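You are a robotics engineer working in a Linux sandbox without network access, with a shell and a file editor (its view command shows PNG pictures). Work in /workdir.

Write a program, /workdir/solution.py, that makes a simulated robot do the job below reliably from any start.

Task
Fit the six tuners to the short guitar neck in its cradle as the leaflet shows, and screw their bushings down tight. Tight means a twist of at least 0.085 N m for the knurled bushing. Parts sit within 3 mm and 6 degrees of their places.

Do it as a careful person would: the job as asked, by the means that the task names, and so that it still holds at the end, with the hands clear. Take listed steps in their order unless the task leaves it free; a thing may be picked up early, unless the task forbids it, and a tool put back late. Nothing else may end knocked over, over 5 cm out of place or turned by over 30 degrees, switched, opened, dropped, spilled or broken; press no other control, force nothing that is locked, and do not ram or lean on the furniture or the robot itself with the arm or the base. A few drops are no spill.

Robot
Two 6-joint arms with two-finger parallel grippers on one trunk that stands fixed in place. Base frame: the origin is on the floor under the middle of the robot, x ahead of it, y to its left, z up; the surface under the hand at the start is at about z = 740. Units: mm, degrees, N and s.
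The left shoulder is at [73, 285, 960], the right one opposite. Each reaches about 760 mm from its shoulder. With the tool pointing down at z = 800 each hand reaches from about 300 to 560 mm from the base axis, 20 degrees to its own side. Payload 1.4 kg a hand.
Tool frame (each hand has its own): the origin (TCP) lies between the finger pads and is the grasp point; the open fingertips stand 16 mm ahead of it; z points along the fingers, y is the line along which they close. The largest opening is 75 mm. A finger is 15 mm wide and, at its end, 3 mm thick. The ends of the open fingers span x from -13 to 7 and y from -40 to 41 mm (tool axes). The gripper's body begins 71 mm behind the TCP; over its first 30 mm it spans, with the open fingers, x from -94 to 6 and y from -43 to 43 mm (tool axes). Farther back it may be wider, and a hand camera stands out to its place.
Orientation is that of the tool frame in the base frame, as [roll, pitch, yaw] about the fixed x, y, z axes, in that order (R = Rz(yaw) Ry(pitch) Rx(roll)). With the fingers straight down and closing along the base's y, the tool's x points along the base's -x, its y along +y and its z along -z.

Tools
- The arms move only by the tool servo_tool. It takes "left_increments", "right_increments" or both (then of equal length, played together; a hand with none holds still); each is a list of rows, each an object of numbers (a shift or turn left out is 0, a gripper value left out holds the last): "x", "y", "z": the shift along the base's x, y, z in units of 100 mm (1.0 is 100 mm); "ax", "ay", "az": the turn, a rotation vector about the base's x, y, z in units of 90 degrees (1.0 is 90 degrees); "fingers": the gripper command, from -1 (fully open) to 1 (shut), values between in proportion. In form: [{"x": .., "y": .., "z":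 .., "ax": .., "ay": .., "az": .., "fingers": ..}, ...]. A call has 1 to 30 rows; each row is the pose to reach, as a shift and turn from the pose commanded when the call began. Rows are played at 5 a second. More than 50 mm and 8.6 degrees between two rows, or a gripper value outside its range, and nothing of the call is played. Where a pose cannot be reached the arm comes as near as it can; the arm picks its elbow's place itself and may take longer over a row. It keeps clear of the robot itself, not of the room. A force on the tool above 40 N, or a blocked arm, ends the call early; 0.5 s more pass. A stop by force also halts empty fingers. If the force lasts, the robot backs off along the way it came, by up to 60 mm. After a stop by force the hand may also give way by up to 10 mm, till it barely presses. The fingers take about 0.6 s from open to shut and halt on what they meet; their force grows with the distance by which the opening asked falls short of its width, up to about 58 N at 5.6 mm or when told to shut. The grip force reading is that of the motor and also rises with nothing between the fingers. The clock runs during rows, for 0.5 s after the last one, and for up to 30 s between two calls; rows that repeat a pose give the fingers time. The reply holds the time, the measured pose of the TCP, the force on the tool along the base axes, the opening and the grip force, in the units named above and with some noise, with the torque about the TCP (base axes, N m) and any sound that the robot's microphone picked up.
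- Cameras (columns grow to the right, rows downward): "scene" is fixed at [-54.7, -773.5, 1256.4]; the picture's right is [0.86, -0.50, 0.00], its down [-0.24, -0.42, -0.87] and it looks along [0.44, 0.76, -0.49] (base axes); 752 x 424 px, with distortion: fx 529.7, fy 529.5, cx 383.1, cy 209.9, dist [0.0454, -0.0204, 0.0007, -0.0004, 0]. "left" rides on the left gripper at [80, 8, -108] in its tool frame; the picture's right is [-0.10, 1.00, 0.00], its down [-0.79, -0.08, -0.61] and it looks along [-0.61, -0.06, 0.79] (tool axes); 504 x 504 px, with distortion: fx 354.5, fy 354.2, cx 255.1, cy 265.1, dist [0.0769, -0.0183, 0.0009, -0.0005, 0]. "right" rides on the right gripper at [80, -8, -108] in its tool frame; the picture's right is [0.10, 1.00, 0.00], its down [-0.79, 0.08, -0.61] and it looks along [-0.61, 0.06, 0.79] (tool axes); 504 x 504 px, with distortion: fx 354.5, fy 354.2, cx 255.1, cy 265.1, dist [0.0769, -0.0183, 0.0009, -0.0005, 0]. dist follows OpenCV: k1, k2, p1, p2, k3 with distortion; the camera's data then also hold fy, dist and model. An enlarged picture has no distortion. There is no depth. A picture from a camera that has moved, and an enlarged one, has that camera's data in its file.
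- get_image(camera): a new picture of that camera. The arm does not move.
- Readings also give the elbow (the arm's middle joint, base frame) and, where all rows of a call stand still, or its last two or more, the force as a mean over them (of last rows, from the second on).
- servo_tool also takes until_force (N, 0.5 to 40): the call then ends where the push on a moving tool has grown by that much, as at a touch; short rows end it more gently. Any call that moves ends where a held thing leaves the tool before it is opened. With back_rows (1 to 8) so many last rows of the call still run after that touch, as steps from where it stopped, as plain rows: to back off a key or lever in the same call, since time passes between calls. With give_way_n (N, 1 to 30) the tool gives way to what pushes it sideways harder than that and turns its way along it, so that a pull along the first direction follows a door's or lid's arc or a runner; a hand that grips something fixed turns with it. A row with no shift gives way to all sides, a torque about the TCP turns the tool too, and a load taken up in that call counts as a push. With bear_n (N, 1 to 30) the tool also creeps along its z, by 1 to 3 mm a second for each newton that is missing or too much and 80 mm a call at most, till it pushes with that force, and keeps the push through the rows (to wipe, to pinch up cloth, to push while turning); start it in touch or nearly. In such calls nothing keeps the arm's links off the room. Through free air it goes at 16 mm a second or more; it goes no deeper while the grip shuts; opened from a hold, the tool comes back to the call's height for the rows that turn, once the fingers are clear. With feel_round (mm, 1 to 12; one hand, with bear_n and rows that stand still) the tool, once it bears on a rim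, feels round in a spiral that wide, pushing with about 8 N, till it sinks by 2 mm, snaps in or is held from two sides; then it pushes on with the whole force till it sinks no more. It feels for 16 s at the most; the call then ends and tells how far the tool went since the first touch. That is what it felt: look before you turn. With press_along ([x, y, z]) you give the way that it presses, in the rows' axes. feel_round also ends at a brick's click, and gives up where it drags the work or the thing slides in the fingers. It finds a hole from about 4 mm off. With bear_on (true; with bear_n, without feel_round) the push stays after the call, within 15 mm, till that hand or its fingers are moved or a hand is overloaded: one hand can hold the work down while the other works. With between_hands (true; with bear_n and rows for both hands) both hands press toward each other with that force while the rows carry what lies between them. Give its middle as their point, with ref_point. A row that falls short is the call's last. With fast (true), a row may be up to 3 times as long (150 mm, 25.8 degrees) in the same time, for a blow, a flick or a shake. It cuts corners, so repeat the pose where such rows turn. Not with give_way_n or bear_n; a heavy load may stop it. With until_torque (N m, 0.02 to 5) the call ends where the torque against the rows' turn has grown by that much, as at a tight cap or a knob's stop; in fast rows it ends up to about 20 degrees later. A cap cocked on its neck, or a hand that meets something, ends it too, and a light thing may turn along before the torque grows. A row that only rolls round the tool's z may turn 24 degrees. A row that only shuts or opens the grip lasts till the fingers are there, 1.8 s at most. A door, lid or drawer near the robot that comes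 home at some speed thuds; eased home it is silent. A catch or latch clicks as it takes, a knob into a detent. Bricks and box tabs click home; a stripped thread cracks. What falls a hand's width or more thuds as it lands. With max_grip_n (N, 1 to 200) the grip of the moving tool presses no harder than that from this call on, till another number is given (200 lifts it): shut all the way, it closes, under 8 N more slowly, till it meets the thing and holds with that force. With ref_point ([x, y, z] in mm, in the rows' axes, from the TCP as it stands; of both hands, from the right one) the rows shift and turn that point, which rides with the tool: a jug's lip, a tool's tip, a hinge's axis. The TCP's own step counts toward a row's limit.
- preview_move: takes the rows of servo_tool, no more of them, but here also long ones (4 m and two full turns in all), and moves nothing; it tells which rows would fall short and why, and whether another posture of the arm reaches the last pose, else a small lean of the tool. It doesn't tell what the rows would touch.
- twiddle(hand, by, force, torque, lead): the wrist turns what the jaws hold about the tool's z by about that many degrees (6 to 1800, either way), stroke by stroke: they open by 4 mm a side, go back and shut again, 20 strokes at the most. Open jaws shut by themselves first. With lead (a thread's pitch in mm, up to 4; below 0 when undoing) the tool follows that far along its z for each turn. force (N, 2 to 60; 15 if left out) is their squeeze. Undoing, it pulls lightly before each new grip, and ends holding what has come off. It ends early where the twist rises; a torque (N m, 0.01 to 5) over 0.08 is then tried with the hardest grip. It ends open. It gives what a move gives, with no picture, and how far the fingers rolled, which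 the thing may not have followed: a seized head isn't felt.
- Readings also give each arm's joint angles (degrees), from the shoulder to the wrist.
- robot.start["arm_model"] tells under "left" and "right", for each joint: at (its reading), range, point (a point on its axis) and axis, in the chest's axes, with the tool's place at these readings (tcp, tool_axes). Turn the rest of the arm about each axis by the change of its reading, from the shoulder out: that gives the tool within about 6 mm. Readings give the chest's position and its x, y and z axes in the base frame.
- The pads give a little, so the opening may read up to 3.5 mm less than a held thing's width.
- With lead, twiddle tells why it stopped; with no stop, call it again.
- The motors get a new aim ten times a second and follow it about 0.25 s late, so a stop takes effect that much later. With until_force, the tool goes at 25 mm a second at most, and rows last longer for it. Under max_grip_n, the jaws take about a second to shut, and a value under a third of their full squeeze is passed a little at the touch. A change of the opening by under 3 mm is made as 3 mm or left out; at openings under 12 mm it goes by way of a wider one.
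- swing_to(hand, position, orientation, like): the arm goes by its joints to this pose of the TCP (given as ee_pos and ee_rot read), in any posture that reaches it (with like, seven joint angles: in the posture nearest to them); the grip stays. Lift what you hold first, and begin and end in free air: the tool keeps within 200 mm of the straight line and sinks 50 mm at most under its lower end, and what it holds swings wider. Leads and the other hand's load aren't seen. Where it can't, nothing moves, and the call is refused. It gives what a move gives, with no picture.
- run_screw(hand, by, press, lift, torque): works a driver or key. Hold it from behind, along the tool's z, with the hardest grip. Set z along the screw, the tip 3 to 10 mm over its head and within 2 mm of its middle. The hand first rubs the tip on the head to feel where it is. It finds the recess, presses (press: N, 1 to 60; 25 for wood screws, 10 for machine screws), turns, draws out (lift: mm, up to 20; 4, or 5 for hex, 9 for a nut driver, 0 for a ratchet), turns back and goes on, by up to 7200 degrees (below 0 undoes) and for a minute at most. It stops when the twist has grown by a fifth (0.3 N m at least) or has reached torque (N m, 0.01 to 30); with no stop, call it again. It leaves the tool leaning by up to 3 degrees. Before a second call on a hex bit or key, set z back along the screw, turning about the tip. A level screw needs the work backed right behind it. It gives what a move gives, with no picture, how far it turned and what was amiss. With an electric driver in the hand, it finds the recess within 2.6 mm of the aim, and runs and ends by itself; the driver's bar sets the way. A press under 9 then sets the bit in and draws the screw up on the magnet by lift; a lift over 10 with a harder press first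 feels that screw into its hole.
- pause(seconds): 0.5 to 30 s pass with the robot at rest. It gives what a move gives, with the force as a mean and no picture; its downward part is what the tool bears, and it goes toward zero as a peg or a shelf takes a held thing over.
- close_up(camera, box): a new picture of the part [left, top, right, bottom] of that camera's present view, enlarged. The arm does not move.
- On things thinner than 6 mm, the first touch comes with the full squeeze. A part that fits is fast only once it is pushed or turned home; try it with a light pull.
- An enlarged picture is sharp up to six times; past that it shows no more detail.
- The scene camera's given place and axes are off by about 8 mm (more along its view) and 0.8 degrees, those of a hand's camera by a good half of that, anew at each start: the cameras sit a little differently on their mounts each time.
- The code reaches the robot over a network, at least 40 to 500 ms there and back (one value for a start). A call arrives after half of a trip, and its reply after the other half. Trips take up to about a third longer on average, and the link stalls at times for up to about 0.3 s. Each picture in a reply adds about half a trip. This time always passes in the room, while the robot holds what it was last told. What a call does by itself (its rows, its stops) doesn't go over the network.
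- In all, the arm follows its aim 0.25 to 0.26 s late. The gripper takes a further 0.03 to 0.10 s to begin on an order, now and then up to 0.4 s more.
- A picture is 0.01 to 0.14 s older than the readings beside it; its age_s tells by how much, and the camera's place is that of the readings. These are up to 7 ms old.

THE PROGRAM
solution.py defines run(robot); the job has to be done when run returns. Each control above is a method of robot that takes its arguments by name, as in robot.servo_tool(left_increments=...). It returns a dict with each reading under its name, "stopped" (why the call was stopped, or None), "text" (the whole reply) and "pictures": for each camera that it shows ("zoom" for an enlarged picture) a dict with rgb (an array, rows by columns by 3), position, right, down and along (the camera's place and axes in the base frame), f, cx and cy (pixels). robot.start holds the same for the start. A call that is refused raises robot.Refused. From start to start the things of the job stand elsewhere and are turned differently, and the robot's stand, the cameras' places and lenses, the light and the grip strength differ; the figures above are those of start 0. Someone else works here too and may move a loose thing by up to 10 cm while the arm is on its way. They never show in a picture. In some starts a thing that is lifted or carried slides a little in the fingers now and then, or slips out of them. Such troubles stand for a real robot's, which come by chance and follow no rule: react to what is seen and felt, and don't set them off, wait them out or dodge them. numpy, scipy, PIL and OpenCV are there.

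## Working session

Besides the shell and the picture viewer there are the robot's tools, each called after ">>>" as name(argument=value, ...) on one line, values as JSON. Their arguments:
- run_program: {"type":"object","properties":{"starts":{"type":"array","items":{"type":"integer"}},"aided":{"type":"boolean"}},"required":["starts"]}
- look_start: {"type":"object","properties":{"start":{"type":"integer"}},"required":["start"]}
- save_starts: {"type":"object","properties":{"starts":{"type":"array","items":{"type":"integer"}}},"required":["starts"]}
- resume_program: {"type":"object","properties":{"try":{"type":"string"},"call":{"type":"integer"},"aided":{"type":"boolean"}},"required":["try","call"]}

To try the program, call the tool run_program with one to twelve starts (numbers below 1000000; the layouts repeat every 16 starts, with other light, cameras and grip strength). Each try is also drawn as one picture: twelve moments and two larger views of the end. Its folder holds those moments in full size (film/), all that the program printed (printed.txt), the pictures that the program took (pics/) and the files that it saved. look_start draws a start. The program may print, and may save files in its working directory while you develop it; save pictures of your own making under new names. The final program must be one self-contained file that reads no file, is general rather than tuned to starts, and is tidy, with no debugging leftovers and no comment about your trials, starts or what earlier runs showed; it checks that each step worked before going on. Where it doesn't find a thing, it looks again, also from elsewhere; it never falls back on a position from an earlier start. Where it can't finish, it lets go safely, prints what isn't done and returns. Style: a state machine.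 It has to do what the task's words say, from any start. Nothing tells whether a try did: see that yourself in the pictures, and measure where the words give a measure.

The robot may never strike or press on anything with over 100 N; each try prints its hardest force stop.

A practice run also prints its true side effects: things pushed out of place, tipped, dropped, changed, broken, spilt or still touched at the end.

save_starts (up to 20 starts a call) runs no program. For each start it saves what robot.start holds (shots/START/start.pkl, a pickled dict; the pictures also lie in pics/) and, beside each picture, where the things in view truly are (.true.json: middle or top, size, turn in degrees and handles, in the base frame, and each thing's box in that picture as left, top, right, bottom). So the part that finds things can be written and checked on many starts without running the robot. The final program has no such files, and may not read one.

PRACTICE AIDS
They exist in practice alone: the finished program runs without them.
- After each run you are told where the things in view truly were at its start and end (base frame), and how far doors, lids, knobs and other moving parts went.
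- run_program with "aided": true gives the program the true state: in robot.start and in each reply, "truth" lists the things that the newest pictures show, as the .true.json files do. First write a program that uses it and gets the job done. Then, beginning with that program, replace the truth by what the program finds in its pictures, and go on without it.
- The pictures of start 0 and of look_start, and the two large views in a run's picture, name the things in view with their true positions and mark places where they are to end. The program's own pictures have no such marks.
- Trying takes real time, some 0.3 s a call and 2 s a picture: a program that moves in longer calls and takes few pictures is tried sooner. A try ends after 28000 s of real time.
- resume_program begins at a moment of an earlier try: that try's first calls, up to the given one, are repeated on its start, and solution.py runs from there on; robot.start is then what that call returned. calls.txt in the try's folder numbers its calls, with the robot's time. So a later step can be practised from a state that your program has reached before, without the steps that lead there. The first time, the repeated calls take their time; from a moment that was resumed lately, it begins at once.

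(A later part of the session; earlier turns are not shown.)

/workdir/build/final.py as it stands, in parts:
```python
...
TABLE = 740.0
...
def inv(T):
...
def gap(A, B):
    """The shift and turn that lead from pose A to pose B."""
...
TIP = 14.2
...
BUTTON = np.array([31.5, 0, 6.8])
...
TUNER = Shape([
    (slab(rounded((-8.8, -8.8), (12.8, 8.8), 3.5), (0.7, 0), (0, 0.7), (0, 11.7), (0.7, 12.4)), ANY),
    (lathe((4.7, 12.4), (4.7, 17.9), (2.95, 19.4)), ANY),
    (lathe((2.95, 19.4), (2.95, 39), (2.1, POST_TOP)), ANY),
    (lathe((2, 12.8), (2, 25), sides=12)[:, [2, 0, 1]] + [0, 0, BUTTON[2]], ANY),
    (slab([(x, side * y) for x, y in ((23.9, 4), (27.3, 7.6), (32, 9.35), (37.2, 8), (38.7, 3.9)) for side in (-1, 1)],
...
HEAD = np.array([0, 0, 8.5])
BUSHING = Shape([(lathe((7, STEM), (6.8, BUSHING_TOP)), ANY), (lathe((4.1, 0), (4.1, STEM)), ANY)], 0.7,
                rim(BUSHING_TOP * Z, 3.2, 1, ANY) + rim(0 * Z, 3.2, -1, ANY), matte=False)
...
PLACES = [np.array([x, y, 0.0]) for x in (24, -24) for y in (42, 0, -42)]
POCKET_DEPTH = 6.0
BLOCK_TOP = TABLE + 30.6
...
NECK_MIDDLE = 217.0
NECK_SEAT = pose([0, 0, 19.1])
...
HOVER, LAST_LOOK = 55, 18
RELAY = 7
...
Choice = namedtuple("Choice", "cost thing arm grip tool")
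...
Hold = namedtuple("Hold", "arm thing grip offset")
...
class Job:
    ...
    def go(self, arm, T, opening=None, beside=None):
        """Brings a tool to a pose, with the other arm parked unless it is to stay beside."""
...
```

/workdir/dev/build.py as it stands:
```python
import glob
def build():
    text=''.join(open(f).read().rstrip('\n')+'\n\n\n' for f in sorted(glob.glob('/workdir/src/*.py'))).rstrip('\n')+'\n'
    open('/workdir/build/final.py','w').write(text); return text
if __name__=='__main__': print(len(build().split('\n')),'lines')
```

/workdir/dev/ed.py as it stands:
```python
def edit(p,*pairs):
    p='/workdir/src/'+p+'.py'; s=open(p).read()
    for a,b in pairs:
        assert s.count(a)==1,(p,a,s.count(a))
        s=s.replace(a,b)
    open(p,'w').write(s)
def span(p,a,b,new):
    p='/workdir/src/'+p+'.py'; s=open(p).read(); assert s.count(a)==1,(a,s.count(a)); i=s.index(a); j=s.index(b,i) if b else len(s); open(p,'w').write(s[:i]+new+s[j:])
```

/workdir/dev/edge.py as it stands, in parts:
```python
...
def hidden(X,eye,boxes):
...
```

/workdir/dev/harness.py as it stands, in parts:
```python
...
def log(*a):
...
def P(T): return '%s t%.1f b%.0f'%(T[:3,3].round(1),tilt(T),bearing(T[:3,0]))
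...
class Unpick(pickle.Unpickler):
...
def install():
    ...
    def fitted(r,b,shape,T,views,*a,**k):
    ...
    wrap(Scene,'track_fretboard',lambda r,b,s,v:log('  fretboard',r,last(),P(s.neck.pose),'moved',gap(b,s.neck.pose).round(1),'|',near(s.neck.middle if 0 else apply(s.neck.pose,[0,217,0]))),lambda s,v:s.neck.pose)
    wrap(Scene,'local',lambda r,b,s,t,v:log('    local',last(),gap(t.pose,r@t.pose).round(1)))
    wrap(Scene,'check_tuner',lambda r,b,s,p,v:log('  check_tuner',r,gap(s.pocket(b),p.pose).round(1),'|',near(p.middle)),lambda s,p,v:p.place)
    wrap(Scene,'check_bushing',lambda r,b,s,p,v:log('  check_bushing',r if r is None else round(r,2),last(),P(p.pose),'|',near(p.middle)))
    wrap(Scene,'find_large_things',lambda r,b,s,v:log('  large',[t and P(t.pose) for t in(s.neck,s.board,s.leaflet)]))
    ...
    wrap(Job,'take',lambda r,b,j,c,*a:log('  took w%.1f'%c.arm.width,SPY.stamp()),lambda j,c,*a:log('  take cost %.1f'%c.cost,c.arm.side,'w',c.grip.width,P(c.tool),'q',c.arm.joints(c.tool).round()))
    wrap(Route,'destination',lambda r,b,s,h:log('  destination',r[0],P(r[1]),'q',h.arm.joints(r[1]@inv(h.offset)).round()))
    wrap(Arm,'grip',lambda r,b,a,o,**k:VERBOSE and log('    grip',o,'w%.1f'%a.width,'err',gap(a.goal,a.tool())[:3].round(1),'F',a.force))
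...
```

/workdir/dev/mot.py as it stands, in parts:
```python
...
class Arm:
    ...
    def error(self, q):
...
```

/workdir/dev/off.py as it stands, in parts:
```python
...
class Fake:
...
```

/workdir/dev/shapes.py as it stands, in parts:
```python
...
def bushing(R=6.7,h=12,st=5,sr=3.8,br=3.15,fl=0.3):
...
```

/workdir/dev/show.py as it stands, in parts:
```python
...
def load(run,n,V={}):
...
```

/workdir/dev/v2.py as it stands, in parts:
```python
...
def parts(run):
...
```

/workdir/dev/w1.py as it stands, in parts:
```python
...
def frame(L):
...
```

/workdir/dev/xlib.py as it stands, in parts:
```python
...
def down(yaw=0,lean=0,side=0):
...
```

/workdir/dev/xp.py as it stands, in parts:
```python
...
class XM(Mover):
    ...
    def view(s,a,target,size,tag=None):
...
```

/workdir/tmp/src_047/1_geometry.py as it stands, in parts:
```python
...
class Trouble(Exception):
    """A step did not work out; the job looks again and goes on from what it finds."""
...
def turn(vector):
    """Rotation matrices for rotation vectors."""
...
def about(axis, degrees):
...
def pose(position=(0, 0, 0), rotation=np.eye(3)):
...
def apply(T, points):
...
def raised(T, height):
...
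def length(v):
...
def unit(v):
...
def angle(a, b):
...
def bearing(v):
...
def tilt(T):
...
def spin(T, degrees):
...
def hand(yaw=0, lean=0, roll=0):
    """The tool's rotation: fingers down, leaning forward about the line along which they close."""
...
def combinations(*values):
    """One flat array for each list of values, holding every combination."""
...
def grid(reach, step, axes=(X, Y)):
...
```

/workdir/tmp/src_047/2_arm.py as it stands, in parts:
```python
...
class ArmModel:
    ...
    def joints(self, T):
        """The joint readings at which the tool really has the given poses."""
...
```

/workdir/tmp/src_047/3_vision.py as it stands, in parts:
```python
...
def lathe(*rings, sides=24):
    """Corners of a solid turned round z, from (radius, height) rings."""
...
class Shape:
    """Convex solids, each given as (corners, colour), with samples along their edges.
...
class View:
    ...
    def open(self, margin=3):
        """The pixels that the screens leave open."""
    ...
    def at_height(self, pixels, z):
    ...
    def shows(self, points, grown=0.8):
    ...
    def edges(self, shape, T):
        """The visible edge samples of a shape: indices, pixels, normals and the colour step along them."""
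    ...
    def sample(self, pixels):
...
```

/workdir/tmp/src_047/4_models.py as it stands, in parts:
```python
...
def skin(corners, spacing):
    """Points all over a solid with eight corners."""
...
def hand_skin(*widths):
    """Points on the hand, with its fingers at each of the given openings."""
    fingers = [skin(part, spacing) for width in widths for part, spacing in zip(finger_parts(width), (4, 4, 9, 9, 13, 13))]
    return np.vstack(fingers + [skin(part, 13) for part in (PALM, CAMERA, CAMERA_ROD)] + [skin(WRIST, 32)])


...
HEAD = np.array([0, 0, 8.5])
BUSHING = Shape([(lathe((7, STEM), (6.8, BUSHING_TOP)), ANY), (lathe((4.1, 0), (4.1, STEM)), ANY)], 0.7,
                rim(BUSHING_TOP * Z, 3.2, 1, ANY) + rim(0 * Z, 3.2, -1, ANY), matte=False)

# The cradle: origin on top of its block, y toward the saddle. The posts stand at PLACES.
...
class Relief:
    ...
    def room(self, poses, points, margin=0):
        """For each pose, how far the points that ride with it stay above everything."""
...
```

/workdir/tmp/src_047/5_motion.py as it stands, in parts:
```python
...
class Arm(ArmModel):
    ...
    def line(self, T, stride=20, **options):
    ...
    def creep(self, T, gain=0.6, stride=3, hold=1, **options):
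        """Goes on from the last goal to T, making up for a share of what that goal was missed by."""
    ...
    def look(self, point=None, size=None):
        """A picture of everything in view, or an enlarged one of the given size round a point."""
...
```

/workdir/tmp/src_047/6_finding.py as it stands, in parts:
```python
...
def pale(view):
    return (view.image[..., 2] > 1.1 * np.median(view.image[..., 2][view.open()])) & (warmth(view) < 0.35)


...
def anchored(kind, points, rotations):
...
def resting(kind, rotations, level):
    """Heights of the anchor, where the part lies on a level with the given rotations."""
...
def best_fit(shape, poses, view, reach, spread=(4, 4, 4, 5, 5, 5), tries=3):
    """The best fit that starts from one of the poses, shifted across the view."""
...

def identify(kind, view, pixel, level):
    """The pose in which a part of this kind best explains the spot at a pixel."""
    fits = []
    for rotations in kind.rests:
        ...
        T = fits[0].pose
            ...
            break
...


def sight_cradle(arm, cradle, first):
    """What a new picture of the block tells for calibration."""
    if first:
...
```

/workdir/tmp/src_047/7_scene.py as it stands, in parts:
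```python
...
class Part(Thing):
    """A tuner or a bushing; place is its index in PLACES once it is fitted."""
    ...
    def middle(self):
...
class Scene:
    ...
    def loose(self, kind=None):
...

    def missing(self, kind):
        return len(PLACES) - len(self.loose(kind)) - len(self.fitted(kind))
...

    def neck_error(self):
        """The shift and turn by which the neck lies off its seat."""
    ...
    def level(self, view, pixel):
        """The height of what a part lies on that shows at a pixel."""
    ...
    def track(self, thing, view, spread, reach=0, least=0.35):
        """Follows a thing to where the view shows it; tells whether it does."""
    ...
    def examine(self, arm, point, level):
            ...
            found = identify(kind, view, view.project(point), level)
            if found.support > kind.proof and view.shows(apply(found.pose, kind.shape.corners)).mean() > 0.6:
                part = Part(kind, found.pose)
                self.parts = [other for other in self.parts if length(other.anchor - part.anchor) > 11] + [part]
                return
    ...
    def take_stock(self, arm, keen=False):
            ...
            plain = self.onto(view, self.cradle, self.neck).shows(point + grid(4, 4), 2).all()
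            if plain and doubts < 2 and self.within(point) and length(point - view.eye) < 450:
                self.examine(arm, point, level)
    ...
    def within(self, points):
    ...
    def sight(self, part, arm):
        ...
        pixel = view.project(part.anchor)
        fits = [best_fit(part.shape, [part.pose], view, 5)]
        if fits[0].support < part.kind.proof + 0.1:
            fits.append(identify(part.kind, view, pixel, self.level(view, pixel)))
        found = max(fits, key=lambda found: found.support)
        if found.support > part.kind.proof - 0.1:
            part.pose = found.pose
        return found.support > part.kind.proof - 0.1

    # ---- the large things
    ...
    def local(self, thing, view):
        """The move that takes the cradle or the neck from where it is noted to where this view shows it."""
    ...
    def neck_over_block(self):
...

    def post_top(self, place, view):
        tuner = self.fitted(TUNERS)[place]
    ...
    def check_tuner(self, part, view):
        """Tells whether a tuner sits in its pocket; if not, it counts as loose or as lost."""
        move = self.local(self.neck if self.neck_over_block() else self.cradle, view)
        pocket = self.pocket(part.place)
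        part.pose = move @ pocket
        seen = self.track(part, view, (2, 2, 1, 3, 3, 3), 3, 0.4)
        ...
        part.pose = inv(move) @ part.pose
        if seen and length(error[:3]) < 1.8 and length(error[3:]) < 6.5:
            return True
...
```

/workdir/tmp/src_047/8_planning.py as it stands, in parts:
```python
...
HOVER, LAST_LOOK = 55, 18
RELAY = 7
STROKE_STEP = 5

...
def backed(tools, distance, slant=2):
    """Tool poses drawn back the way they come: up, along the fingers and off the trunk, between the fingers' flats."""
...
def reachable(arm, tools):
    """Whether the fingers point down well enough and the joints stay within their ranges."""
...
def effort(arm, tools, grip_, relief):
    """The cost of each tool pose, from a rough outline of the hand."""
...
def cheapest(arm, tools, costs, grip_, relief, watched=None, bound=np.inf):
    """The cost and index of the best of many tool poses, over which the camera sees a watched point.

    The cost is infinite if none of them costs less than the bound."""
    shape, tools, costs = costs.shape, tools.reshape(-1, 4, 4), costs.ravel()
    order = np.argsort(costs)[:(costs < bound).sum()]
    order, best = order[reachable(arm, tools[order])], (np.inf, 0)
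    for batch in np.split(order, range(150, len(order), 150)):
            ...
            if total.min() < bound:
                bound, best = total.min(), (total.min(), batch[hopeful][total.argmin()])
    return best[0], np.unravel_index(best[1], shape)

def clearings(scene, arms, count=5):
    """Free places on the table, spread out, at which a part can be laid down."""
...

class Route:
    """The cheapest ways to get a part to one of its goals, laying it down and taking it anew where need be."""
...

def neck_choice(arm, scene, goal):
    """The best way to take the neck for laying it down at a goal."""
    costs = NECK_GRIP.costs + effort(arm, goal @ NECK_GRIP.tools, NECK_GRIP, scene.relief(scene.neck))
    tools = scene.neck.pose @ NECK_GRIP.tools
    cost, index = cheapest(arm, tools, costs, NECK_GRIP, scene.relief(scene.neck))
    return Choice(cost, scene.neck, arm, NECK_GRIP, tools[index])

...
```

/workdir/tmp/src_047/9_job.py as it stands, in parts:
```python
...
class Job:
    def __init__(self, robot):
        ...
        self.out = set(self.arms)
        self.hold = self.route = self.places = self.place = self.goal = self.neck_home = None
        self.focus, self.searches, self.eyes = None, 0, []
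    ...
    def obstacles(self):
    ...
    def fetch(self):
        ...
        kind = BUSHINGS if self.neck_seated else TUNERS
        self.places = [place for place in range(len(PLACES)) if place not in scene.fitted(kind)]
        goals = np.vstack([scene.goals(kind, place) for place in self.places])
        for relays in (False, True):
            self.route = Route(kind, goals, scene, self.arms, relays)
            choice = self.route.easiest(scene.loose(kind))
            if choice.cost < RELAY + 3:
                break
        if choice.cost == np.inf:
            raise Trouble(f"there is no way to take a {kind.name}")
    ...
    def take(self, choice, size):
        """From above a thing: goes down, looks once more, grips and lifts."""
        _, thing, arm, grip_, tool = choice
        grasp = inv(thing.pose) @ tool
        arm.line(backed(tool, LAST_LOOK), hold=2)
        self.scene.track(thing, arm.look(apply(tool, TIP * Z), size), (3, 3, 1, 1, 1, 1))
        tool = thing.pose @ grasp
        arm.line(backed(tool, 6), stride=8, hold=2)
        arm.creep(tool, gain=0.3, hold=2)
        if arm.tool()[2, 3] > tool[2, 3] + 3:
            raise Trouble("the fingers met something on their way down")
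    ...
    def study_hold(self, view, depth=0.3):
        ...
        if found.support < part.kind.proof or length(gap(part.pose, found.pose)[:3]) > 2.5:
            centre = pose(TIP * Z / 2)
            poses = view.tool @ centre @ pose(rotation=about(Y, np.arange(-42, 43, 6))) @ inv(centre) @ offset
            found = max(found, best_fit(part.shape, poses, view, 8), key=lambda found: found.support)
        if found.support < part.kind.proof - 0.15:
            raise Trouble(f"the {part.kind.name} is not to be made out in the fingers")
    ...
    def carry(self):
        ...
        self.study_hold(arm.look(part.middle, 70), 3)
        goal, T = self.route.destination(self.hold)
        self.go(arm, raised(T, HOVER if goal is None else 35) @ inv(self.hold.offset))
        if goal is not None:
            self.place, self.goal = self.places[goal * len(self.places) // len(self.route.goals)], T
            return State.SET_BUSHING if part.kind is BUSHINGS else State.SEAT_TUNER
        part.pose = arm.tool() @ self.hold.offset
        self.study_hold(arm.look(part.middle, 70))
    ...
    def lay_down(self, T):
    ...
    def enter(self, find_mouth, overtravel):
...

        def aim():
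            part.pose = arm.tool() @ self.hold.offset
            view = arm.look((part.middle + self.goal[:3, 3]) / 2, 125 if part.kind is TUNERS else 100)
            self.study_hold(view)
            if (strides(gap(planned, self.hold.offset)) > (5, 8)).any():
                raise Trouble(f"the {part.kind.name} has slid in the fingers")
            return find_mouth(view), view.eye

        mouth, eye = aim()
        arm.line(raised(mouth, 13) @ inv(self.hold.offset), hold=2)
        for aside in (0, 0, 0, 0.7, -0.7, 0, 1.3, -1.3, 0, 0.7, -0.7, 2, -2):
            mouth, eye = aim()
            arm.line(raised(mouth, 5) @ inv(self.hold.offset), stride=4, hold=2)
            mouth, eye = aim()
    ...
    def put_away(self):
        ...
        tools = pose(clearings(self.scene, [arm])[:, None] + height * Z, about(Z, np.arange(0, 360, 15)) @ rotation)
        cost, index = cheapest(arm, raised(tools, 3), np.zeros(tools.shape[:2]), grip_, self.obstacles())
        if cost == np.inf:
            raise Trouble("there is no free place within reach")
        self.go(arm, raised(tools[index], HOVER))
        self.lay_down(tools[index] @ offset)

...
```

```bash
cd /workdir/dev; cat > ../src/4b_kinds.py <<'E'


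# A family of grasps: tool poses in the part's frame, by direction and by seat (the first seat is the one to plan with),
# their costs, the leans with which the part can be fitted, the width that the jaws read on it
# and the opening with which they come and go.
Grip = namedtuple("Grip", "tools costs fitting width opening")

# A kind of part: the point by which it is spotted, the edge support that proves it, the ways in which it may lie,
# its grips, the turns (with costs) that leave it much the same to the fingers, and (rest, tilt, cost) for laying it down.
Kind = namedtuple("Kind", "name shape anchor proof rests grips likenesses laydowns")


def grip(centre, width, opening, yaws, leans, seats, rolls=(0,), fitting=()):
    """Grasps round a centre; a seat is how far the fingertips reach past it, how far they lie aside of it, and a cost."""
    yaw, lean, roll = combinations(yaws, leans, rolls)
    depth, aside, cost = np.transpose(seats)
    tools = pose(centre, hand(yaw, lean, roll))[:, None] @ pose(np.c_[aside, 0 * aside, depth - TIP])
    return Grip(tools, np.abs(roll)[:, None] / 5 + cost, fitting, width, opening)


def rests(*tips, yaws=range(0, 360, 10)):
    return np.vstack([about(Z, yaws) @ turn(tip) for tip in tips])


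TUNERS = Kind(
    "tuner", TUNER, BUTTON, 0.58, [rests(0 * X), rests(90 * X, -90 * X), rests(-90 * Y, 135 * Y)],
    [grip((2, 0, 9), 17, 28, (0, 180), range(-180, 180, 5), [(2, 0, 0), (0.5, 0, 0.75)], fitting=range(-25, 26)),
     grip((0, 0, 28), 5, 18, range(0, 360, 30), range(-90, 91, 5), [(2.5, 0, 2.5), (4, 0, 1.5)])],
    (np.eye(3)[None], np.zeros(1)),
    [(0 * X, 0 * X, 0), (0 * X, 20 * Y, 4), (0 * X, 40 * Y, 8), (0 * X, 20 * X, 6), (0 * X, -20 * X, 6),
     (90 * X, 0 * X, 2), (-90 * X, 0 * X, 2)])
BUSHING_ROLLS = {0: 0, 10: 3, 20: 7, 35: 16, 50: 17, 65: 18}
BUSHINGS = Kind(
    "bushing", BUSHING, HEAD, 0.75, [rests(0 * X, 180 * X, yaws=[0]), rests(90 * X, 59 * X, yaws=range(0, 360, 15))],
    [grip(HEAD, 13, 25, (0,), range(-180, 180, 5),
          [(depth, aside, 1.2 * (5.2 - min(depth, 5.2 + aside, 6.8 - aside)) + abs(aside) / 5)
           for depth in (1.5, 0.5, 3.5, 5.5) for aside in (0, 2.5, -2.5)], fitting=range(-25, 11))],
    (rests(*np.outer([*BUSHING_ROLLS, *np.negative([*BUSHING_ROLLS])], X), yaws=range(0, 360, 15)),
     np.repeat(2 * [*BUSHING_ROLLS.values()], 24)),
    [(rest * Y, tip * Y, cost) for rest, tip, cost in (
        (0, 0, 0), (0, 8, 2), (0, -8, 2), (0, 16, 6), (0, -16, 6), (90, 0, 0), (90, 15, 1), (90, 30, 2),
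        (-90, 0, 0), (-90, -15, 1), (-90, -30, 2), (180, 0, 0))])
NECK_GRIP = grip((0, NECK_MIDDLE + 10, -3), 47, 66, (-90, 90), (-10, 0, 10),
                 [(depth, aside, (5 - depth) / 2 + abs(aside) / 6) for depth in (5, 0, -4) for aside in (0, -25, 25)],
                 range(-35, 36, 5))
E
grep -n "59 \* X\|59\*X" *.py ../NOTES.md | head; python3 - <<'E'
import sys; sys.path.insert(0,'/workdir/dev')
from dv import *
# lying bushing: which rests are stable? centre of mass along the axis
vh=np.pi*(7**2-3.2**2)*7; vs=np.pi*(4.1**2-3.2**2)*5
print('com z',(vh*8.5+vs*2.5)/(vh+vs))
E
```

```text
com z 7.852007101292042
```

```bash
cd /workdir/dev; cat > p1.py <<'E'
from ed import *
edit('4b_kinds',
('BUSHING_ROLLS = {0: 0, 10: 3, 20: 7, 35: 16, 50: 17, 65: 18}\n','ASKEW = np.array([0, 10, -10, 20, -20, 35, -35, 50, -50, 65, -65])\n'),
('''    (rests(*np.outer([*BUSHING_ROLLS, *np.negative([*BUSHING_ROLLS])], X), yaws=range(0, 360, 15)),
     np.repeat(2 * [*BUSHING_ROLLS.values()], 24)),
''','''    (rests(*np.outer(ASKEW, X), yaws=range(0, 360, 15)), np.interp(abs(ASKEW), (0, 20, 35, 65), (0, 7, 16, 18)).repeat(24)),
'''),
('''(0, 16, 6), (0, -16, 6), (90, 0, 0), (90, 15, 1), (90, 30, 2),
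        (-90, 0, 0), (-90, -15, 1), (-90, -30, 2), (180, 0, 0))])''','''(0, 16, 6), (0, -16, 6), (90, 0, 0), (90, 15, 1), (-90, 0, 0), (-90, -15, 1),
        (180, 0, 0))])'''))
edit('4_models',
('''    """Points on the hand, with its fingers at each of the given openings."""''','''    """Points on the hand, with its fingers at each of the given openings; their very tips may brush what lies under them."""'''),
('''    return np.vstack(fingers + [skin(part, 13) for part in (PALM, CAMERA, CAMERA_ROD)] + [skin(WRIST, 32)])''',
'''    points = np.vstack(fingers + [skin(part, 13) for part in (PALM, CAMERA, CAMERA_ROD)] + [skin(WRIST, 32)])
    return np.minimum(points, [np.inf, np.inf, TIP - 1])'''),
('''BUSHING = Shape([(lathe((7, STEM), (6.8, BUSHING_TOP)), ANY), (lathe((4.1, 0), (4.1, STEM)), ANY)], 0.7,
                rim(BUSHING_TOP * Z, 3.2, 1, ANY) + rim(0 * Z, 3.2, -1, ANY), matte=False)
''','''END_OVER_END = pose(2 * HEAD, about(X, 180))
MOUTHS = rim(BUSHING_TOP * Z, 3.2, 1, ANY) + rim(0 * Z, 3.2, -1, ANY)
BUSHING = Shape([(lathe((7, STEM), (6.8, BUSHING_TOP)), ANY), (lathe((4.1, 0), (4.1, STEM)), ANY)], 0.7, MOUTHS, matte=False)
BORE = Shape([(solid, None) for solid in BUSHING.solids], marks=MOUTHS)
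'''))
edit('6_finding',
('''np.median(view.image[..., 2][view.open()]))''','''np.median(np.r_[0, view.image[..., 2][view.open()]]))'''))
span('6_finding','def identify(','def sight_cradle','''def crispness(T, view):
    """How crisp a ring the view shows where a bushing at pose T has the mouth of its bore; not a number if that is hidden."""
    index, pixels, normal, _ = view.edges(BORE, T)
    if len(index) < 8:
        return np.nan
    scale = view.scale(T[:3, 3])
    ring, across = pixels[:, None] + scale * grid(0.5, 0.1, np.eye(2)), max(0.2 * scale, 1) * normal[:, None]
    return np.log(length(view.sample(ring + across) - view.sample(ring - across)) + 0.1).mean(0).max()


def upended(kind, T, view):
    """Whether a bushing that seems to have pose T is the other way up: seen end on, its outline doesn't tell."""
    end_on = abs(unit(view.eye - T[:3, 3]) @ T[:3, 2]) > 0.6
    return kind is BUSHINGS and end_on and crispness(T @ END_OVER_END, view) > crispness(T, view) + 0.35


def identify(kind, view, pixel, level):
    """The pose in which a part of this kind best explains the spot at a pixel."""

    def lying(rotations):
        points = np.array([view.at_height(pixel, z) for z in resting(kind, rotations, level)])
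        return best_fit(kind.shape, anchored(kind, points, rotations), view, 7)

    fits = []
    for rotations in kind.rests:
        fits.append(lying(rotations))
        T = fits[0].pose
        if len(fits) == 1 and 0.3 < fits[0].support < kind.proof + 0.1:
            fits.append(best_fit(kind.shape, anchored(kind, apply(T, kind.anchor), TILTS @ T[:3, :3]), view, 4))
        if fits[-1].support > kind.proof + 0.1:
            break
    found = max(fits, key=lambda found: found.support)
    return lying((found.pose @ END_OVER_END)[None, :3, :3]) if upended(kind, found.pose, view) else found


''')
edit('7_scene',
('''            if found.support > kind.proof and view.shows(apply(found.pose, kind.shape.corners)).mean() > 0.6:''',
'''            hidden = view.shows(apply(found.pose, kind.shape.corners)).mean() < 0.6
            if found.support > kind.proof + 0.22 * hidden:'''),
('''            if plain and doubts < 2 and self.within(point) and length(point - view.eye) < 450:''',
'''            near = length(point - view.eye) < 450 and angle(view.eye - point, Z) < 62
            if plain and near and doubts < 2 and self.within(point):'''),
('''        fits = [best_fit(part.shape, [part.pose], view, 5)]
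        if fits[0].support < part.kind.proof + 0.1:
            fits.append(identify(part.kind, view, pixel, self.level(view, pixel)))
        found = max(fits, key=lambda found: found.support)
''','''        found = best_fit(part.shape, [part.pose], view, 5)
        mistaken = upended(part.kind, found.pose, view)
        if mistaken or found.support < part.kind.proof + 0.1:
            anew = identify(part.kind, view, pixel, self.level(view, pixel))
            found = anew if mistaken or anew.support > found.support else found
'''),
('''        move = self.local(self.neck if self.neck_over_block() else self.cradle, view)
        pocket = self.pocket(part.place)
''','''        ground, tolerance = (self.neck, 3) if self.neck_over_block() else (self.cradle, 1.8)
        move, pocket = self.local(ground, view), self.pocket(part.place)
'''),
('length(error[:3]) < 1.8 and','length(error[:3]) < tolerance and'),
('''    def missing(self, kind):''','''    def strays(self):
        """The loose parts that lie on the block or on the headstock over it."""
        return [part for part in self.loose() if part.middle[2] > BLOCK_TOP and length(part.middle - self.cradle.position) < 90]

    def missing(self, kind):'''))
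E
python3 p1.py; grep -n "proof + 0.22\|hidden" ../src/7_scene.py
```

```text
98:            hidden = view.shows(apply(found.pose, kind.shape.corners)).mean() < 0.6
99:            if found.support > kind.proof + 0.22 * hidden:
```

```bash
cd /workdir/dev; cat > p2.py <<'E'
from ed import *
span('8_planning','class Route:','def neck_choice','''def can_fit(grip_, grasps, leeway):
    """Whether a part can be fitted that is held with these tool poses, given in its own frame."""
    up = grasps[..., 2, :3]
    lean = np.degrees(np.arctan2(-up[..., :1], -up[..., 2:]))
    return (np.abs(lean - grip_.fitting).min(-1, initial=90) < leeway) & (np.abs(up[..., 1]) < 0.26)


class Route:
    """The cheapest ways to get a part to one of its goals, laying it down and taking it anew where need be."""

    def __init__(self, kind, goals, scene, arms):
        self.kind, self.goals, self.scene, self.arms = kind, goals, scene, arms
        self.options = [(arm, grip_) for arm in arms for grip_ in kind.grips]
        self.relief = scene.relief(*scene.strays(), *(scene.fitted(TUNERS).values() if kind is BUSHINGS else ()))
        self.onward = [self.fitting(arm, grip_) for arm, grip_ in self.options]
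        self.stages, self.values = np.zeros((0, 4, 4)), np.zeros(0)

    def fitting(self, arm, grip_):
        """What it costs to fit the part, for each direction of a grip."""
        costs, serves = np.full(len(grip_.tools), np.inf), can_fit(grip_, grip_.tools[:, 0], 1)
        if serves.any():
            tools = grip_.tools[serves, 0]
            lean = angle(tools[:, :3, 2], -Z)
            costs[serves] = 1.5 * effort(arm, self.goals[:, None] @ tools, grip_, self.relief).min(0) + lean / 15
        return costs

    def add_stages(self):
        """Takes in the ways that lead over poses on the table."""
        places, direct = clearings(self.scene, self.arms), self.onward
        rest, tip, surcharge = map(np.array, zip(*self.kind.laydowns))
        rotations = (about(Z, np.arange(0, 360, 30)) @ (turn(tip) @ turn(rest))[:, None]).reshape(-1, 3, 3)
        points = places[:, None] * [1, 1, 0] + np.outer(resting(self.kind, rotations, TABLE), Z)
        points = points + rotations @ (self.kind.anchor - self.kind.shape.corners.mean(0)) * [1, 1, 0]
        stages = anchored(self.kind, points, rotations).reshape(len(places), len(rest), -1, 4, 4)
        costs = [effort(arm, stages[..., None, :, :] @ grip_.tools[:, 0], grip_, self.relief) for arm, grip_ in self.options]
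        settled = [np.argmin(length(rest - way) + length(tip)) for way in rest]
        for _ in range(4):
            values = np.min([(cost + grip_.costs.min(1) + onward).min(-1)
                             for cost, (_, grip_), onward in zip(costs, self.options, self.onward)], 0)
            values = values[:, settled] + surcharge[:, None] + RELAY
            self.onward = [np.minimum(ending, (cost + values[..., None]).min((0, 1, 2), initial=np.inf))
                           for cost, ending in zip(costs, direct)]
        self.stages = np.vstack([raised(stages, drop).reshape(-1, 4, 4) for drop in DROPS])
        self.values = np.add.outer(DROPS, values).ravel()

    def pick(self, part, like=None, bound=np.inf):
        """The best way to take a part, keeping to an earlier choice as far as that is still good."""
        turns, surcharge = self.kind.likenesses
        relief, choices = self.scene.relief(part), []
        sunk = np.clip(-relief.room(part.pose[None], part.shape.corners)[0], 0, 3)
        poses = anchored(self.kind, part.anchor + sunk * Z, part.pose[:3, :3] @ turns)
        for (arm, grip_), onward in zip(self.options, self.onward):
            way, direction = np.nonzero(reachable(arm, poses[:, None] @ grip_.tools[:, 0]) & (onward < bound))
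            tools = poses[way, None] @ grip_.tools[direction]
            costs = (surcharge[way] + onward[direction])[:, None] + grip_.costs[direction] + 2 * part.mishaps
            if like is not None:
                likeness = (tools[..., :3, :3] * like.tool[:3, :3]).sum((-1, -2))
                costs = costs + 3 * ((likeness < 2.96) | (arm is not like.arm) | (grip_ is not like.grip))
            cost, tool = cheapest(arm, tools, costs, grip_, relief, part.anchor, bound)
            choices.append(Choice(cost, part, arm, grip_, raised(tool, -sunk)))
            bound = min(bound, cost)
        return min(choices, key=lambda choice: choice.cost)

    def easiest(self, parts):
        """The best way to take any of the parts, by way of the table if there is no good straight one."""
        choice = self.pick(parts[0])
        for part in parts[1:]:
            choice = min(choice, self.pick(part, bound=choice.cost), key=lambda choice: choice.cost)
        if choice.cost < RELAY + 3 or len(self.stages):
            return choice
        self.add_stages()
        return self.easiest(parts) if len(self.stages) else choice

    def destination(self, hold):
        """Where to take the held part: its pose at a goal or on the table."""
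        grasp = inv(hold.offset)
        poses = np.vstack([self.goals, self.stages])
        costs = np.r_[np.full(len(self.goals), 0 if can_fit(hold.grip, grasp, 7) else np.inf), self.values]
        cost, tool = cheapest(hold.arm, poses @ grasp, costs, hold.grip, self.scene.relief(hold.thing))
        if cost == np.inf and not len(self.stages):
            self.add_stages()
            if len(self.stages):
                return self.destination(hold)
        if cost == np.inf:
            raise Trouble(f"the {self.kind.name} can't be brought on as it lies in the fingers")
        return tool @ hold.offset


''')
edit('8_planning',
('RELAY = 7\n','RELAY, DROPS = 7, (0, 3)\n'),
('''    """The cost and index of the best of many tool poses, over which the camera sees a watched point.
''','''    """The best of many tool poses over which the camera sees a watched point, and its cost.
'''),
('''    shape, tools, costs = costs.shape, tools.reshape(-1, 4, 4), costs.ravel()
''','''    tools, costs = tools.reshape(-1, 4, 4), costs.ravel()
'''),
('''    order, best = order[reachable(arm, tools[order])], (np.inf, 0)''','''    order, best = order[reachable(arm, tools[order])], (np.inf, np.eye(4))'''),
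('''(total.min(), batch[hopeful][total.argmin()])
    return best[0], np.unravel_index(best[1], shape)''','''(total.min(), tools[batch[hopeful][total.argmin()]])
    return best'''),
('''    tools = scene.neck.pose @ NECK_GRIP.tools
    cost, index = cheapest(arm, tools, costs, NECK_GRIP, scene.relief(scene.neck))
    return Choice(cost, scene.neck, arm, NECK_GRIP, tools[index])''','''    cost, tool = cheapest(arm, scene.neck.pose @ NECK_GRIP.tools, costs, NECK_GRIP, scene.relief(scene.neck))
    return Choice(cost, scene.neck, arm, NECK_GRIP, tool)'''))
edit('9_job',
('''        self.hold = self.route = self.places = self.place = self.goal = self.neck_home = None''','''        self.hold = self.route = self.place = self.goal = self.neck_home = None'''),
('''        self.places = [place for place in range(len(PLACES)) if place not in scene.fitted(kind)]
        goals = np.vstack([scene.goals(kind, place) for place in self.places])
        for relays in (False, True):
            self.route = Route(kind, goals, scene, self.arms, relays)
            choice = self.route.easiest(scene.loose(kind))
            if choice.cost < RELAY + 3:
                break
''','''        goals = np.vstack([scene.goals(kind, place) for place in range(len(PLACES)) if place not in scene.fitted(kind)])
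        self.route = Route(kind, goals, scene, self.arms)
        choice = self.route.easiest([part for part in scene.strays() if part.kind is kind] or scene.loose(kind))
'''),
('''        arm.line(backed(tool, LAST_LOOK), hold=2)
        self.scene.track(thing, arm.look(apply(tool, TIP * Z), size), (3, 3, 1, 1, 1, 1))
        tool = thing.pose @ grasp
        arm.line(backed(tool, 6), stride=8, hold=2)
        arm.creep(tool, gain=0.3, hold=2)
''','''
        def aim():
            self.scene.track(thing, arm.look(apply(thing.pose @ grasp, TIP * Z), size), (3, 3, 1, 1, 1, 1))
            return thing.pose @ grasp

        arm.line(backed(tool, LAST_LOOK), hold=2)
        tool = aim()
        arm.line(backed(tool, 6), stride=8, hold=2)
        arm.creep(tool, gain=0.3, hold=2)
        tool = aim()
        if length(gap(arm.tool(), tool)[:3]) > 1.5 and arm.tool()[2, 3] < tool[2, 3] + 5:
            arm.creep(tool, hold=2)
'''),
('''        """From above a thing: goes down, looks once more, grips and lifts."""''','''        """From above a thing: goes down with an eye on it, grips and lifts."""'''),
('''            centre = pose(TIP * Z / 2)
            poses = view.tool @ centre @ pose(rotation=about(Y, np.arange(-42, 43, 6))) @ inv(centre) @ offset
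            found = max(found, best_fit(part.shape, poses, view, 8), key=lambda found: found.support)
''','''            turns = [about(Y, np.arange(-42, 43, 6)), about(unit(np.cross(offset[:3, 2], Y)), np.arange(-70, 71, 14))]
            centre = pose(TIP * Z / 2)
            turned = best_fit(part.shape, view.tool @ centre @ pose(rotation=np.vstack(turns)) @ inv(centre) @ offset, view, 8)
            found = turned if turned.support > found.support + 0.1 else found
'''),
('''        part.pose = found.pose
        self.hold = self.hold._replace(offset=inv(view.tool) @ part.pose)
''','''        part.pose = found.pose @ END_OVER_END if upended(part.kind, found.pose, view) else found.pose
        if part.kind is BUSHINGS:
            part.pose = spin(part.pose, bearing(view.tool[:3, 1] @ part.pose[:3, :3]) - 90)
        self.hold = self.hold._replace(offset=inv(view.tool) @ part.pose)
'''),
('''        goal, T = self.route.destination(self.hold)
        self.go(arm, raised(T, HOVER if goal is None else 35) @ inv(self.hold.offset))
        if goal is not None:
            self.place, self.goal = self.places[goal * len(self.places) // len(self.route.goals)], T
            return''','''        T = self.route.destination(self.hold)
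        fitting = T[2, 3] > BLOCK_TOP - POCKET_DEPTH
        self.go(arm, raised(T, 35 if fitting else HOVER) @ inv(self.hold.offset))
        if fitting:
            self.place, self.goal = self.scene.place_at(T[:3, 3]), T
            return'''),
('''        cost, index = cheapest(arm, raised(tools, 3), np.zeros(tools.shape[:2]), grip_, self.obstacles())''',
'''        cost, tool = cheapest(arm, raised(tools, 3), np.zeros(tools.shape[:2]), grip_, self.obstacles())'''),
('''        self.go(arm, raised(tools[index], HOVER))
        self.lay_down(tools[index] @ offset)''','''        self.go(arm, raised(tool, HOVER))
        self.lay_down(raised(tool, -3) @ offset)'''))
edit('7_scene',
('''    def neck_error(self):''','''    def place_at(self, point):
        """The place that lies nearest to a point."""
        return int(length(apply(self.cradle.pose, PLACES) - point).argmin())

    def neck_error(self):'''),
('''                part = Part(kind, found.pose)
''','''                part, place = Part(kind, found.pose), self.place_at(found.pose[:3, 3])
                if kind is BUSHINGS and self.on_post(part, place):
                    part.place = place
'''),
('''    def post_top(self, place, view):''','''    def on_post(self, bushing, place):
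        return tilt(bushing.pose) < 15 and length(apply(self.cradle.pose @ NECK_SEAT, PLACES[place]) - bushing.position) < 7

    def post_top(self, place, view):'''))
E
python3 p2.py; python3 - <<'E'
import re
p='/workdir/dev/harness.py'; s=open(p).read()
s=s.replace("log('  destination',r[0],P(r[1]),'q',h.arm.joints(r[1]@inv(h.offset)).round())","log('  destination',P(r),'q',h.arm.joints(r@inv(h.offset)).round())")
open(p,'w').write(s)
E
cat > y2.py <<'E'
from off import *
np.set_printoptions(linewidth=200,suppress=True,precision=1)
def why(run,call,kind,detail=False):
    harness.SPY=Fake(); f=glob.glob('/workdir/runs/%s/states/FETCH_%s.pkl'%(run,call))[0]
    j,n=Unpick(open(f,'rb')).load(); harness.SPY.job=j; s=j.scene
    places=[p for p in range(6) if p not in s.fitted(kind)]; goals=np.vstack([s.goals(kind,p) for p in places])
    t=time.time(); R=Route(kind,goals,s,j.arms); t1=time.time(); c=R.easiest(s.loose(kind)); t2=time.time(); print(run,call,'route %.1fs easiest %.1fs cost %.1f'%(t1-t,t2-t1,c.cost),'stages',len(R.stages))
    if not len(R.stages): R.add_stages()
    print(' clearings',clearings(s,j.arms)[:,:2].tolist(),'stage values',R.values.reshape(2,-1,len(kind.laydowns),12).min((0,1,3)))
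    for part in s.loose(kind):
        t=time.time(); c=R.pick(part); print(' part',P(part.pose),'z axis',part.pose[:3,2].round(2),'pick %.1f in %.1fs'%(c.cost,time.time()-t),end=' ')
        if c.cost<99:
            g=inv(part.pose)@c.tool; print(c.arm.side,c.grip.width,'q',c.arm.joints(c.tool).round(),'lean %.0f roll %.0f'%(np.degrees(np.arctan2(-g[2,0],-g[2,2])),np.degrees(np.arcsin(g[2,1]))),'anchor',apply(inv(g),kind.anchor)-TIP*Z,end=' ')
            off=inv(g)
            if kind is BUSHINGS: off=spin(off,bearing(off[1,:3])-90)
            try: T=R.destination(Hold(c.arm,part,c.grip,off)); print('->',P(T),c.arm.joints(T@inv(off)).round())
            except Trouble as e: print(e)
        else: print()
    return j,R
if __name__=='__main__':
    for a in sys.argv[1:]:
        run,call,k=a.split(':'); why(run,call,dict(T=TUNERS,B=BUSHINGS)[k])
E
python3 build.py; for s in 4 6 10 11 13; do ls ../runs/047_start$s/states | grep FETCH | sed 's/FETCH_//;s/.pkl//' | sort -n | tr '\n' ' '; echo; done; time python3 y2.py 047_start4:298:T 047_start11:530:B 047_start10:540:B 047_start6:726:B 047_start13:517:B
```

```text
2192 lines
113 139 165 190 211 245 266 292 298 302 305 308 311 314 
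247 275 317 342 371 398 422 488 520 552 577 630 660 684 697 710 722 726 
109 133 159 184 210 298 323 345 357 429 454 479 505 507 533 540 574 
123 149 177 203 226 259 279 305 327 396 420 444 476 500 526 530 533 536 539 542 
121 147 172 199 225 250 271 341 373 399 439 463 493 517 530 533 
047_start4 298 route 0.2s easiest 4.6s cost 9.0 stages 840
 clearings [[518.552742074568, -334.35661862141956], [408.55298875309006, -334.5895761583549], [628.5313174381425, -324.1236835098044], [417.0069754008353, 395.42996475117405], [407.3458451526069, 235.40914559839396]] stage values [ 7.  11.  15.  13.  13.  17.5 17.5]
 part [ 294.3 -261.3  746.3] t91.7 b-132 z axis [ 0.7 -0.7 -0. ] pick 9.0 in 0.1s right 5 q [-10.  55.  93.  66. -16.  29.] lean 60 roll -0 anchor [ 18.4 -31.5   6.6] -> [400.5 235.4 740. ] t0.0 b0 [ 48.  67.  66.  -0. -36. -23.]
047_start11 530 route 0.1s easiest 4.3s cost 36.0 stages 1200
 clearings [[467.1957757524928, -434.57162891345183], [357.1961800077133, -434.86985028272824], [575.2162660466197, 295.72390967117934], [555.5145609168453, 185.67009185925866], [306.03058931655113, -5.006985720988652]] stage values [ 7.  9.  9. 13. 13. 16. 17. 16. 17. inf]
 part [ 418.8 -218.1  744.8] t89.7 b122 z axis [0.8 0.5 0. ] pick 36.0 in 2.4s right 13 q [ 7. 60. 70. 73.  1. 79.] lean -35 roll 65 anchor [-2.5  0.  -0.5] the bushing can't be brought on as it lies in the fingers
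047_start10 540 route 0.2s easiest 4.6s cost 22.5 stages 1200
 clearings [[477.1343108934192, 145.45728425983035], [476.48100010760834, 425.45652208918085], [476.8776530847078, 255.4569848356466], [508.13752793905917, -284.47154767962104], [487.3909414817503, 35.480916212078746]] stage values [ 7.  9.  9. 13. 13. 16. 17. 16. 17. inf]
 part [327.4 -42.4 744.9] t90.0 b54 z axis [ 0.8 -0.6  0. ] pick 22.6 in 2.5s right 13 q [  28.   46.   99.   48.  -44. -111.] lean -45 roll -10 anchor [-2.5  0.  -0.5] -> [ 508.1 -283.   741.1] t16.0 b90 [ 18.  57.  81.  43.  30. -66.]
 part [ 443.4 -203.   745.1] t92.6 b-105 z axis [-1.   0.3 -0.1] pick 22.5 in 0.8s right 13 q [  6.  45.  96.  35. -15.  21.] lean -95 roll -0 anchor [-0.  -0.  -0.5] -> [ 512.9 -281.7  747. ] t90.0 b30 [  5.  64.  57.  62.   2. -25.]
047_start6 726 route 0.2s easiest 0.9s cost 24.0 stages 1200
 clearings [[397.7980857505317, -234.14473727511736], [507.7980507086562, -234.23253939002834], [558.221081334193, 295.7273817196122], [558.3088834491039, 405.7273466777367], [558.133279219282, 185.72741676148766]] stage values [ 7.   9.   9.  13.  13.  16.7 17.7 16.  17.   inf]
 part [611.9 -25.9 751.3] t179.8 b-0 z axis [ 0.  0. -1.] pick 24.0 in 0.2s right 13 q [ 19.  66.  66.   7. -31. -27.] lean -130 roll 0 anchor [ 2.5  0.  -0.5] -> [ 400.5 -238.7  749.7] t105.0 b120 [ -5.  52.  91.  53. -21.  54.]
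047_start13 517 route 0.1s easiest 1.4s cost 19.1 stages 1200
 clearings [[487.8544354717363, -385.23610329089934], [377.85445610244244, -385.30347357318783], [577.4318231849854, 304.8188884383617], [577.4991934672739, 194.81890906906784], [307.59111267303695, 44.653573781686376]] stage values [ 7.  9.  9. 13. 13. 16. 17. 16. 17. inf]
 part [ 757.3 -302.3  739.6] t0.9 b-0 z axis [0. 0. 1.] pick 19.1 in 0.2s right 13 q [-0. 88. 23. 17. -0. -4.] lean 55 roll 0 anchor [ 2.5 -0.  -1.5] -> [ 487.9 -384.5  740.6] t8.0 b-90 [ 2. 54. 83. 49. 47. 89.]
real	0m25.072s
user	0m25.168s
sys	0m0.583s
```

```bash
cd /workdir/dev; grep -n "t90\|t89\|t91" ../runs/047_start10/log.txt | grep "examine\|sight" | cut -c1-170; grep -n "t90\|t89\|t91" ../runs/047_start11/log.txt | grep "examine\|sight"| cut -c1-170
```

```text
9:  examine [ 438. -200.  747.] v43 B0.90 -> bushing [ 444.3 -202.5  746.7] t91.2 b-105 | bush[437, -203, 747] y73 t92
23:  examine [335. -47. 747.] v55 B0.92 -> bushing [329.3 -43.2 747.6] t89.9 b54 | bush[332, -46, 747] y-126 t90
238:  sight True v155 T0.53 [ 511.3 -235.6  755. ] t90.2 b-90 moved [ 6.3 55.1  6.4] | tune[505, -267, 760] y3 t0
432:  sight True v240 B0.92 [326.4 -43.9 745.6] t89.5 b53 moved [ 0.5 -0.5  0.4] | bush[332, -46, 747] y-126 t90
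456:  examine [483.  48. 747.] v247 B0.92 -> bushing [481.3  54.6 747. ] t89.7 b16 | bush[482, 49, 747] y-164 t90
461:  sight True v250 B0.93 [480.6  55.5 745.2] t88.7 b16 moved [-0.3  0.  -0.3] | bush[482, 49, 747] y-164 t90
15:  examine [ 427. -217.  747.] v49 B0.87 -> bushing [ 419.4 -220.5  747.2] t89.7 b121 | bush[424, -218, 747] y-58 t90
```

```bash
cd /workdir/dev; python3 m.py 047_start10:43 047_start11:49 047_start10:155 047_start10:240; sed -n 225,262p ../runs/047_start10/log.txt | cut -c1-190
```

```text
  track TUNER True v148 C0.52 T0.64 [339.8  44.9 764.8] t0.5 b1 moved [-1.1  0.1 -0.4  0.   0.4  1. ]
  check_tuner True [-1.1  0.1 -0.4  0.   0.4  1. ] | tune[356, 45, 785] y-89 t0
== FETCH [323 t=770 real=1625 pics=149]
  examine [455. -98. 755.] v150 B0.20 T0.25 -> nothing
  stock v149 right parts 12 dropped []
  sight True v151 T0.86 [511.8 -65.3 738.1] t0.4 b178 moved [-0.5  0.4  1.2] | tune[496, -64, 760] y88 t0
  take cost 7.4 right w 17 [506.7 -65.3 758.9] t165.3 b178 q [28. 59. 65. 41.  6. 29.]
  track TUNER True v152 T0.83 [511.  -64.8 738.1] t0.3 b178 moved [-0.8  0.4  0.  -0.1 -0.2 -0.1]
  took w16.7 [336 t=804 real=1692 pics=153]
== CARRY [336 t=804 real=1692 pics=153]
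  hold v153 T0.82 w16.7 offset [-0.6 -0.  21.4] change [-1.1  0.4  0.4  0.2 -0.6  0. ] at [512.3 -66.3 803.2] t0.6 b178 | tune[497, -66, 824] y88 t0
  destination None [ 508.1 -291.3  740. ] t0.0 b90 q [ 1. 50. 83. 47. 14. 92.]
  hold v154 T0.79 w16.7 offset [-0.4  0.  21.5] change [ 0.2  0.1  0.1 -0.2  0.4 -0.1] at [ 508.8 -291.9  795.8] t0.3 b90 | tune[508, -278, 818] y0 t0
  sight True v155 T0.53 [ 511.3 -235.6  755. ] t90.2 b-90 moved [ 6.3 55.1  6.4] | tune[505, -267, 760] y3 t0
== FETCH [345 t=819 real=1724 pics=156]
  track TUNER False v156 B0.93 T0.25 [ 511.3 -235.6  755. ] t90.2 b-90 moved [0. 0. 0. 0. 0. 0.]
  examine [ 526. -290.  747.] v157 B0.38 T0.35 -> nothing
  examine [ 511. -285.  747.] v158 B0.34 T0.30 -> nothing
  examine [ 495. -349.  747.] v159 B0.75 -> bushing [ 492.3 -346.9  746.6] t11.0 b1 | tune[505, -267, 760] y3 t0
  examine [ 583. -351.  747.] v160 B0.76 -> bushing [ 576.9 -359.3  740.3] t21.7 b-2 | tune[505, -267, 760] y3 t0
  examine [ 485. -241.  747.] v161 B0.68 T0.66 -> tuner [ 500.4 -279.4  739.4] t5.0 b96 | tune[505, -267, 760] y3 t0
  examine [ 482. -247.  747.] v162 B0.65 T0.44 -> nothing
  examine [ 555. -366.  747.] v163 B0.76 -> bushing [ 552.8 -372.5  747.6] t13.5 b-1 | tune[505, -267, 760] y3 t0
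  examine [ 557. -411.  747.] v164 B0.71 T0.59 -> nothing
  examine [ 557. -401.  747.] v165 B0.74 T0.59 -> nothing
  stock v156 right parts 15 dropped [array([ 491., -251.,  755.])]
== FETCH [357 t=834 real=1818 pics=166]
  examine [ 477. -198.  747.] v167 B0.44 T0.30 -> nothing
  stock v166 right parts 15 dropped []
  sight True v168 T0.78 [ 506.4 -278.4  735.9] t1.8 b93 moved [0.4 0.  0.6] | tune[505, -267, 760] y3 t0
  take cost 0.4 right w 17 [ 506.9 -277.9  757.1] t173.6 b-87 q [  6.  51.  81.  47.  -7. -86.]
  track TUNER True v169 T0.83 [ 506.4 -278.3  736.2] t1.6 b93 moved [-0.   0.1  0.3  0.1 -0.3 -0. ]
  took w16.7 [369 t=893 real=1858 pics=170]
== CARRY [369 t=893 real=1858 pics=170]
  hold v170 T0.70 w16.7 offset [ 3.8 -0.  18.1] change [ 1.1  0.2 -1.9  0.5  1.3  0.2] at [ 508.  -280.9  809.1] t0.9 b92 | tune[506, -267, 830] y3 t1
  destination 0 [341.3  87.1 768.6] t0.0 b0 q [52. 57. 62. 55.  3. 52.]
== SEAT_TUNER [371 t=898 real=1867 pics=171]
  hold v171 T0.81 w16.7 offset [ 3.7 -0.1 18.1] change [-0.1 -0.1 -0.   0.1 -0.  -0.3] at [342.3  91.8 804.6] t0.1 b1 | tune[356, 92, 827] y-89 t0
```

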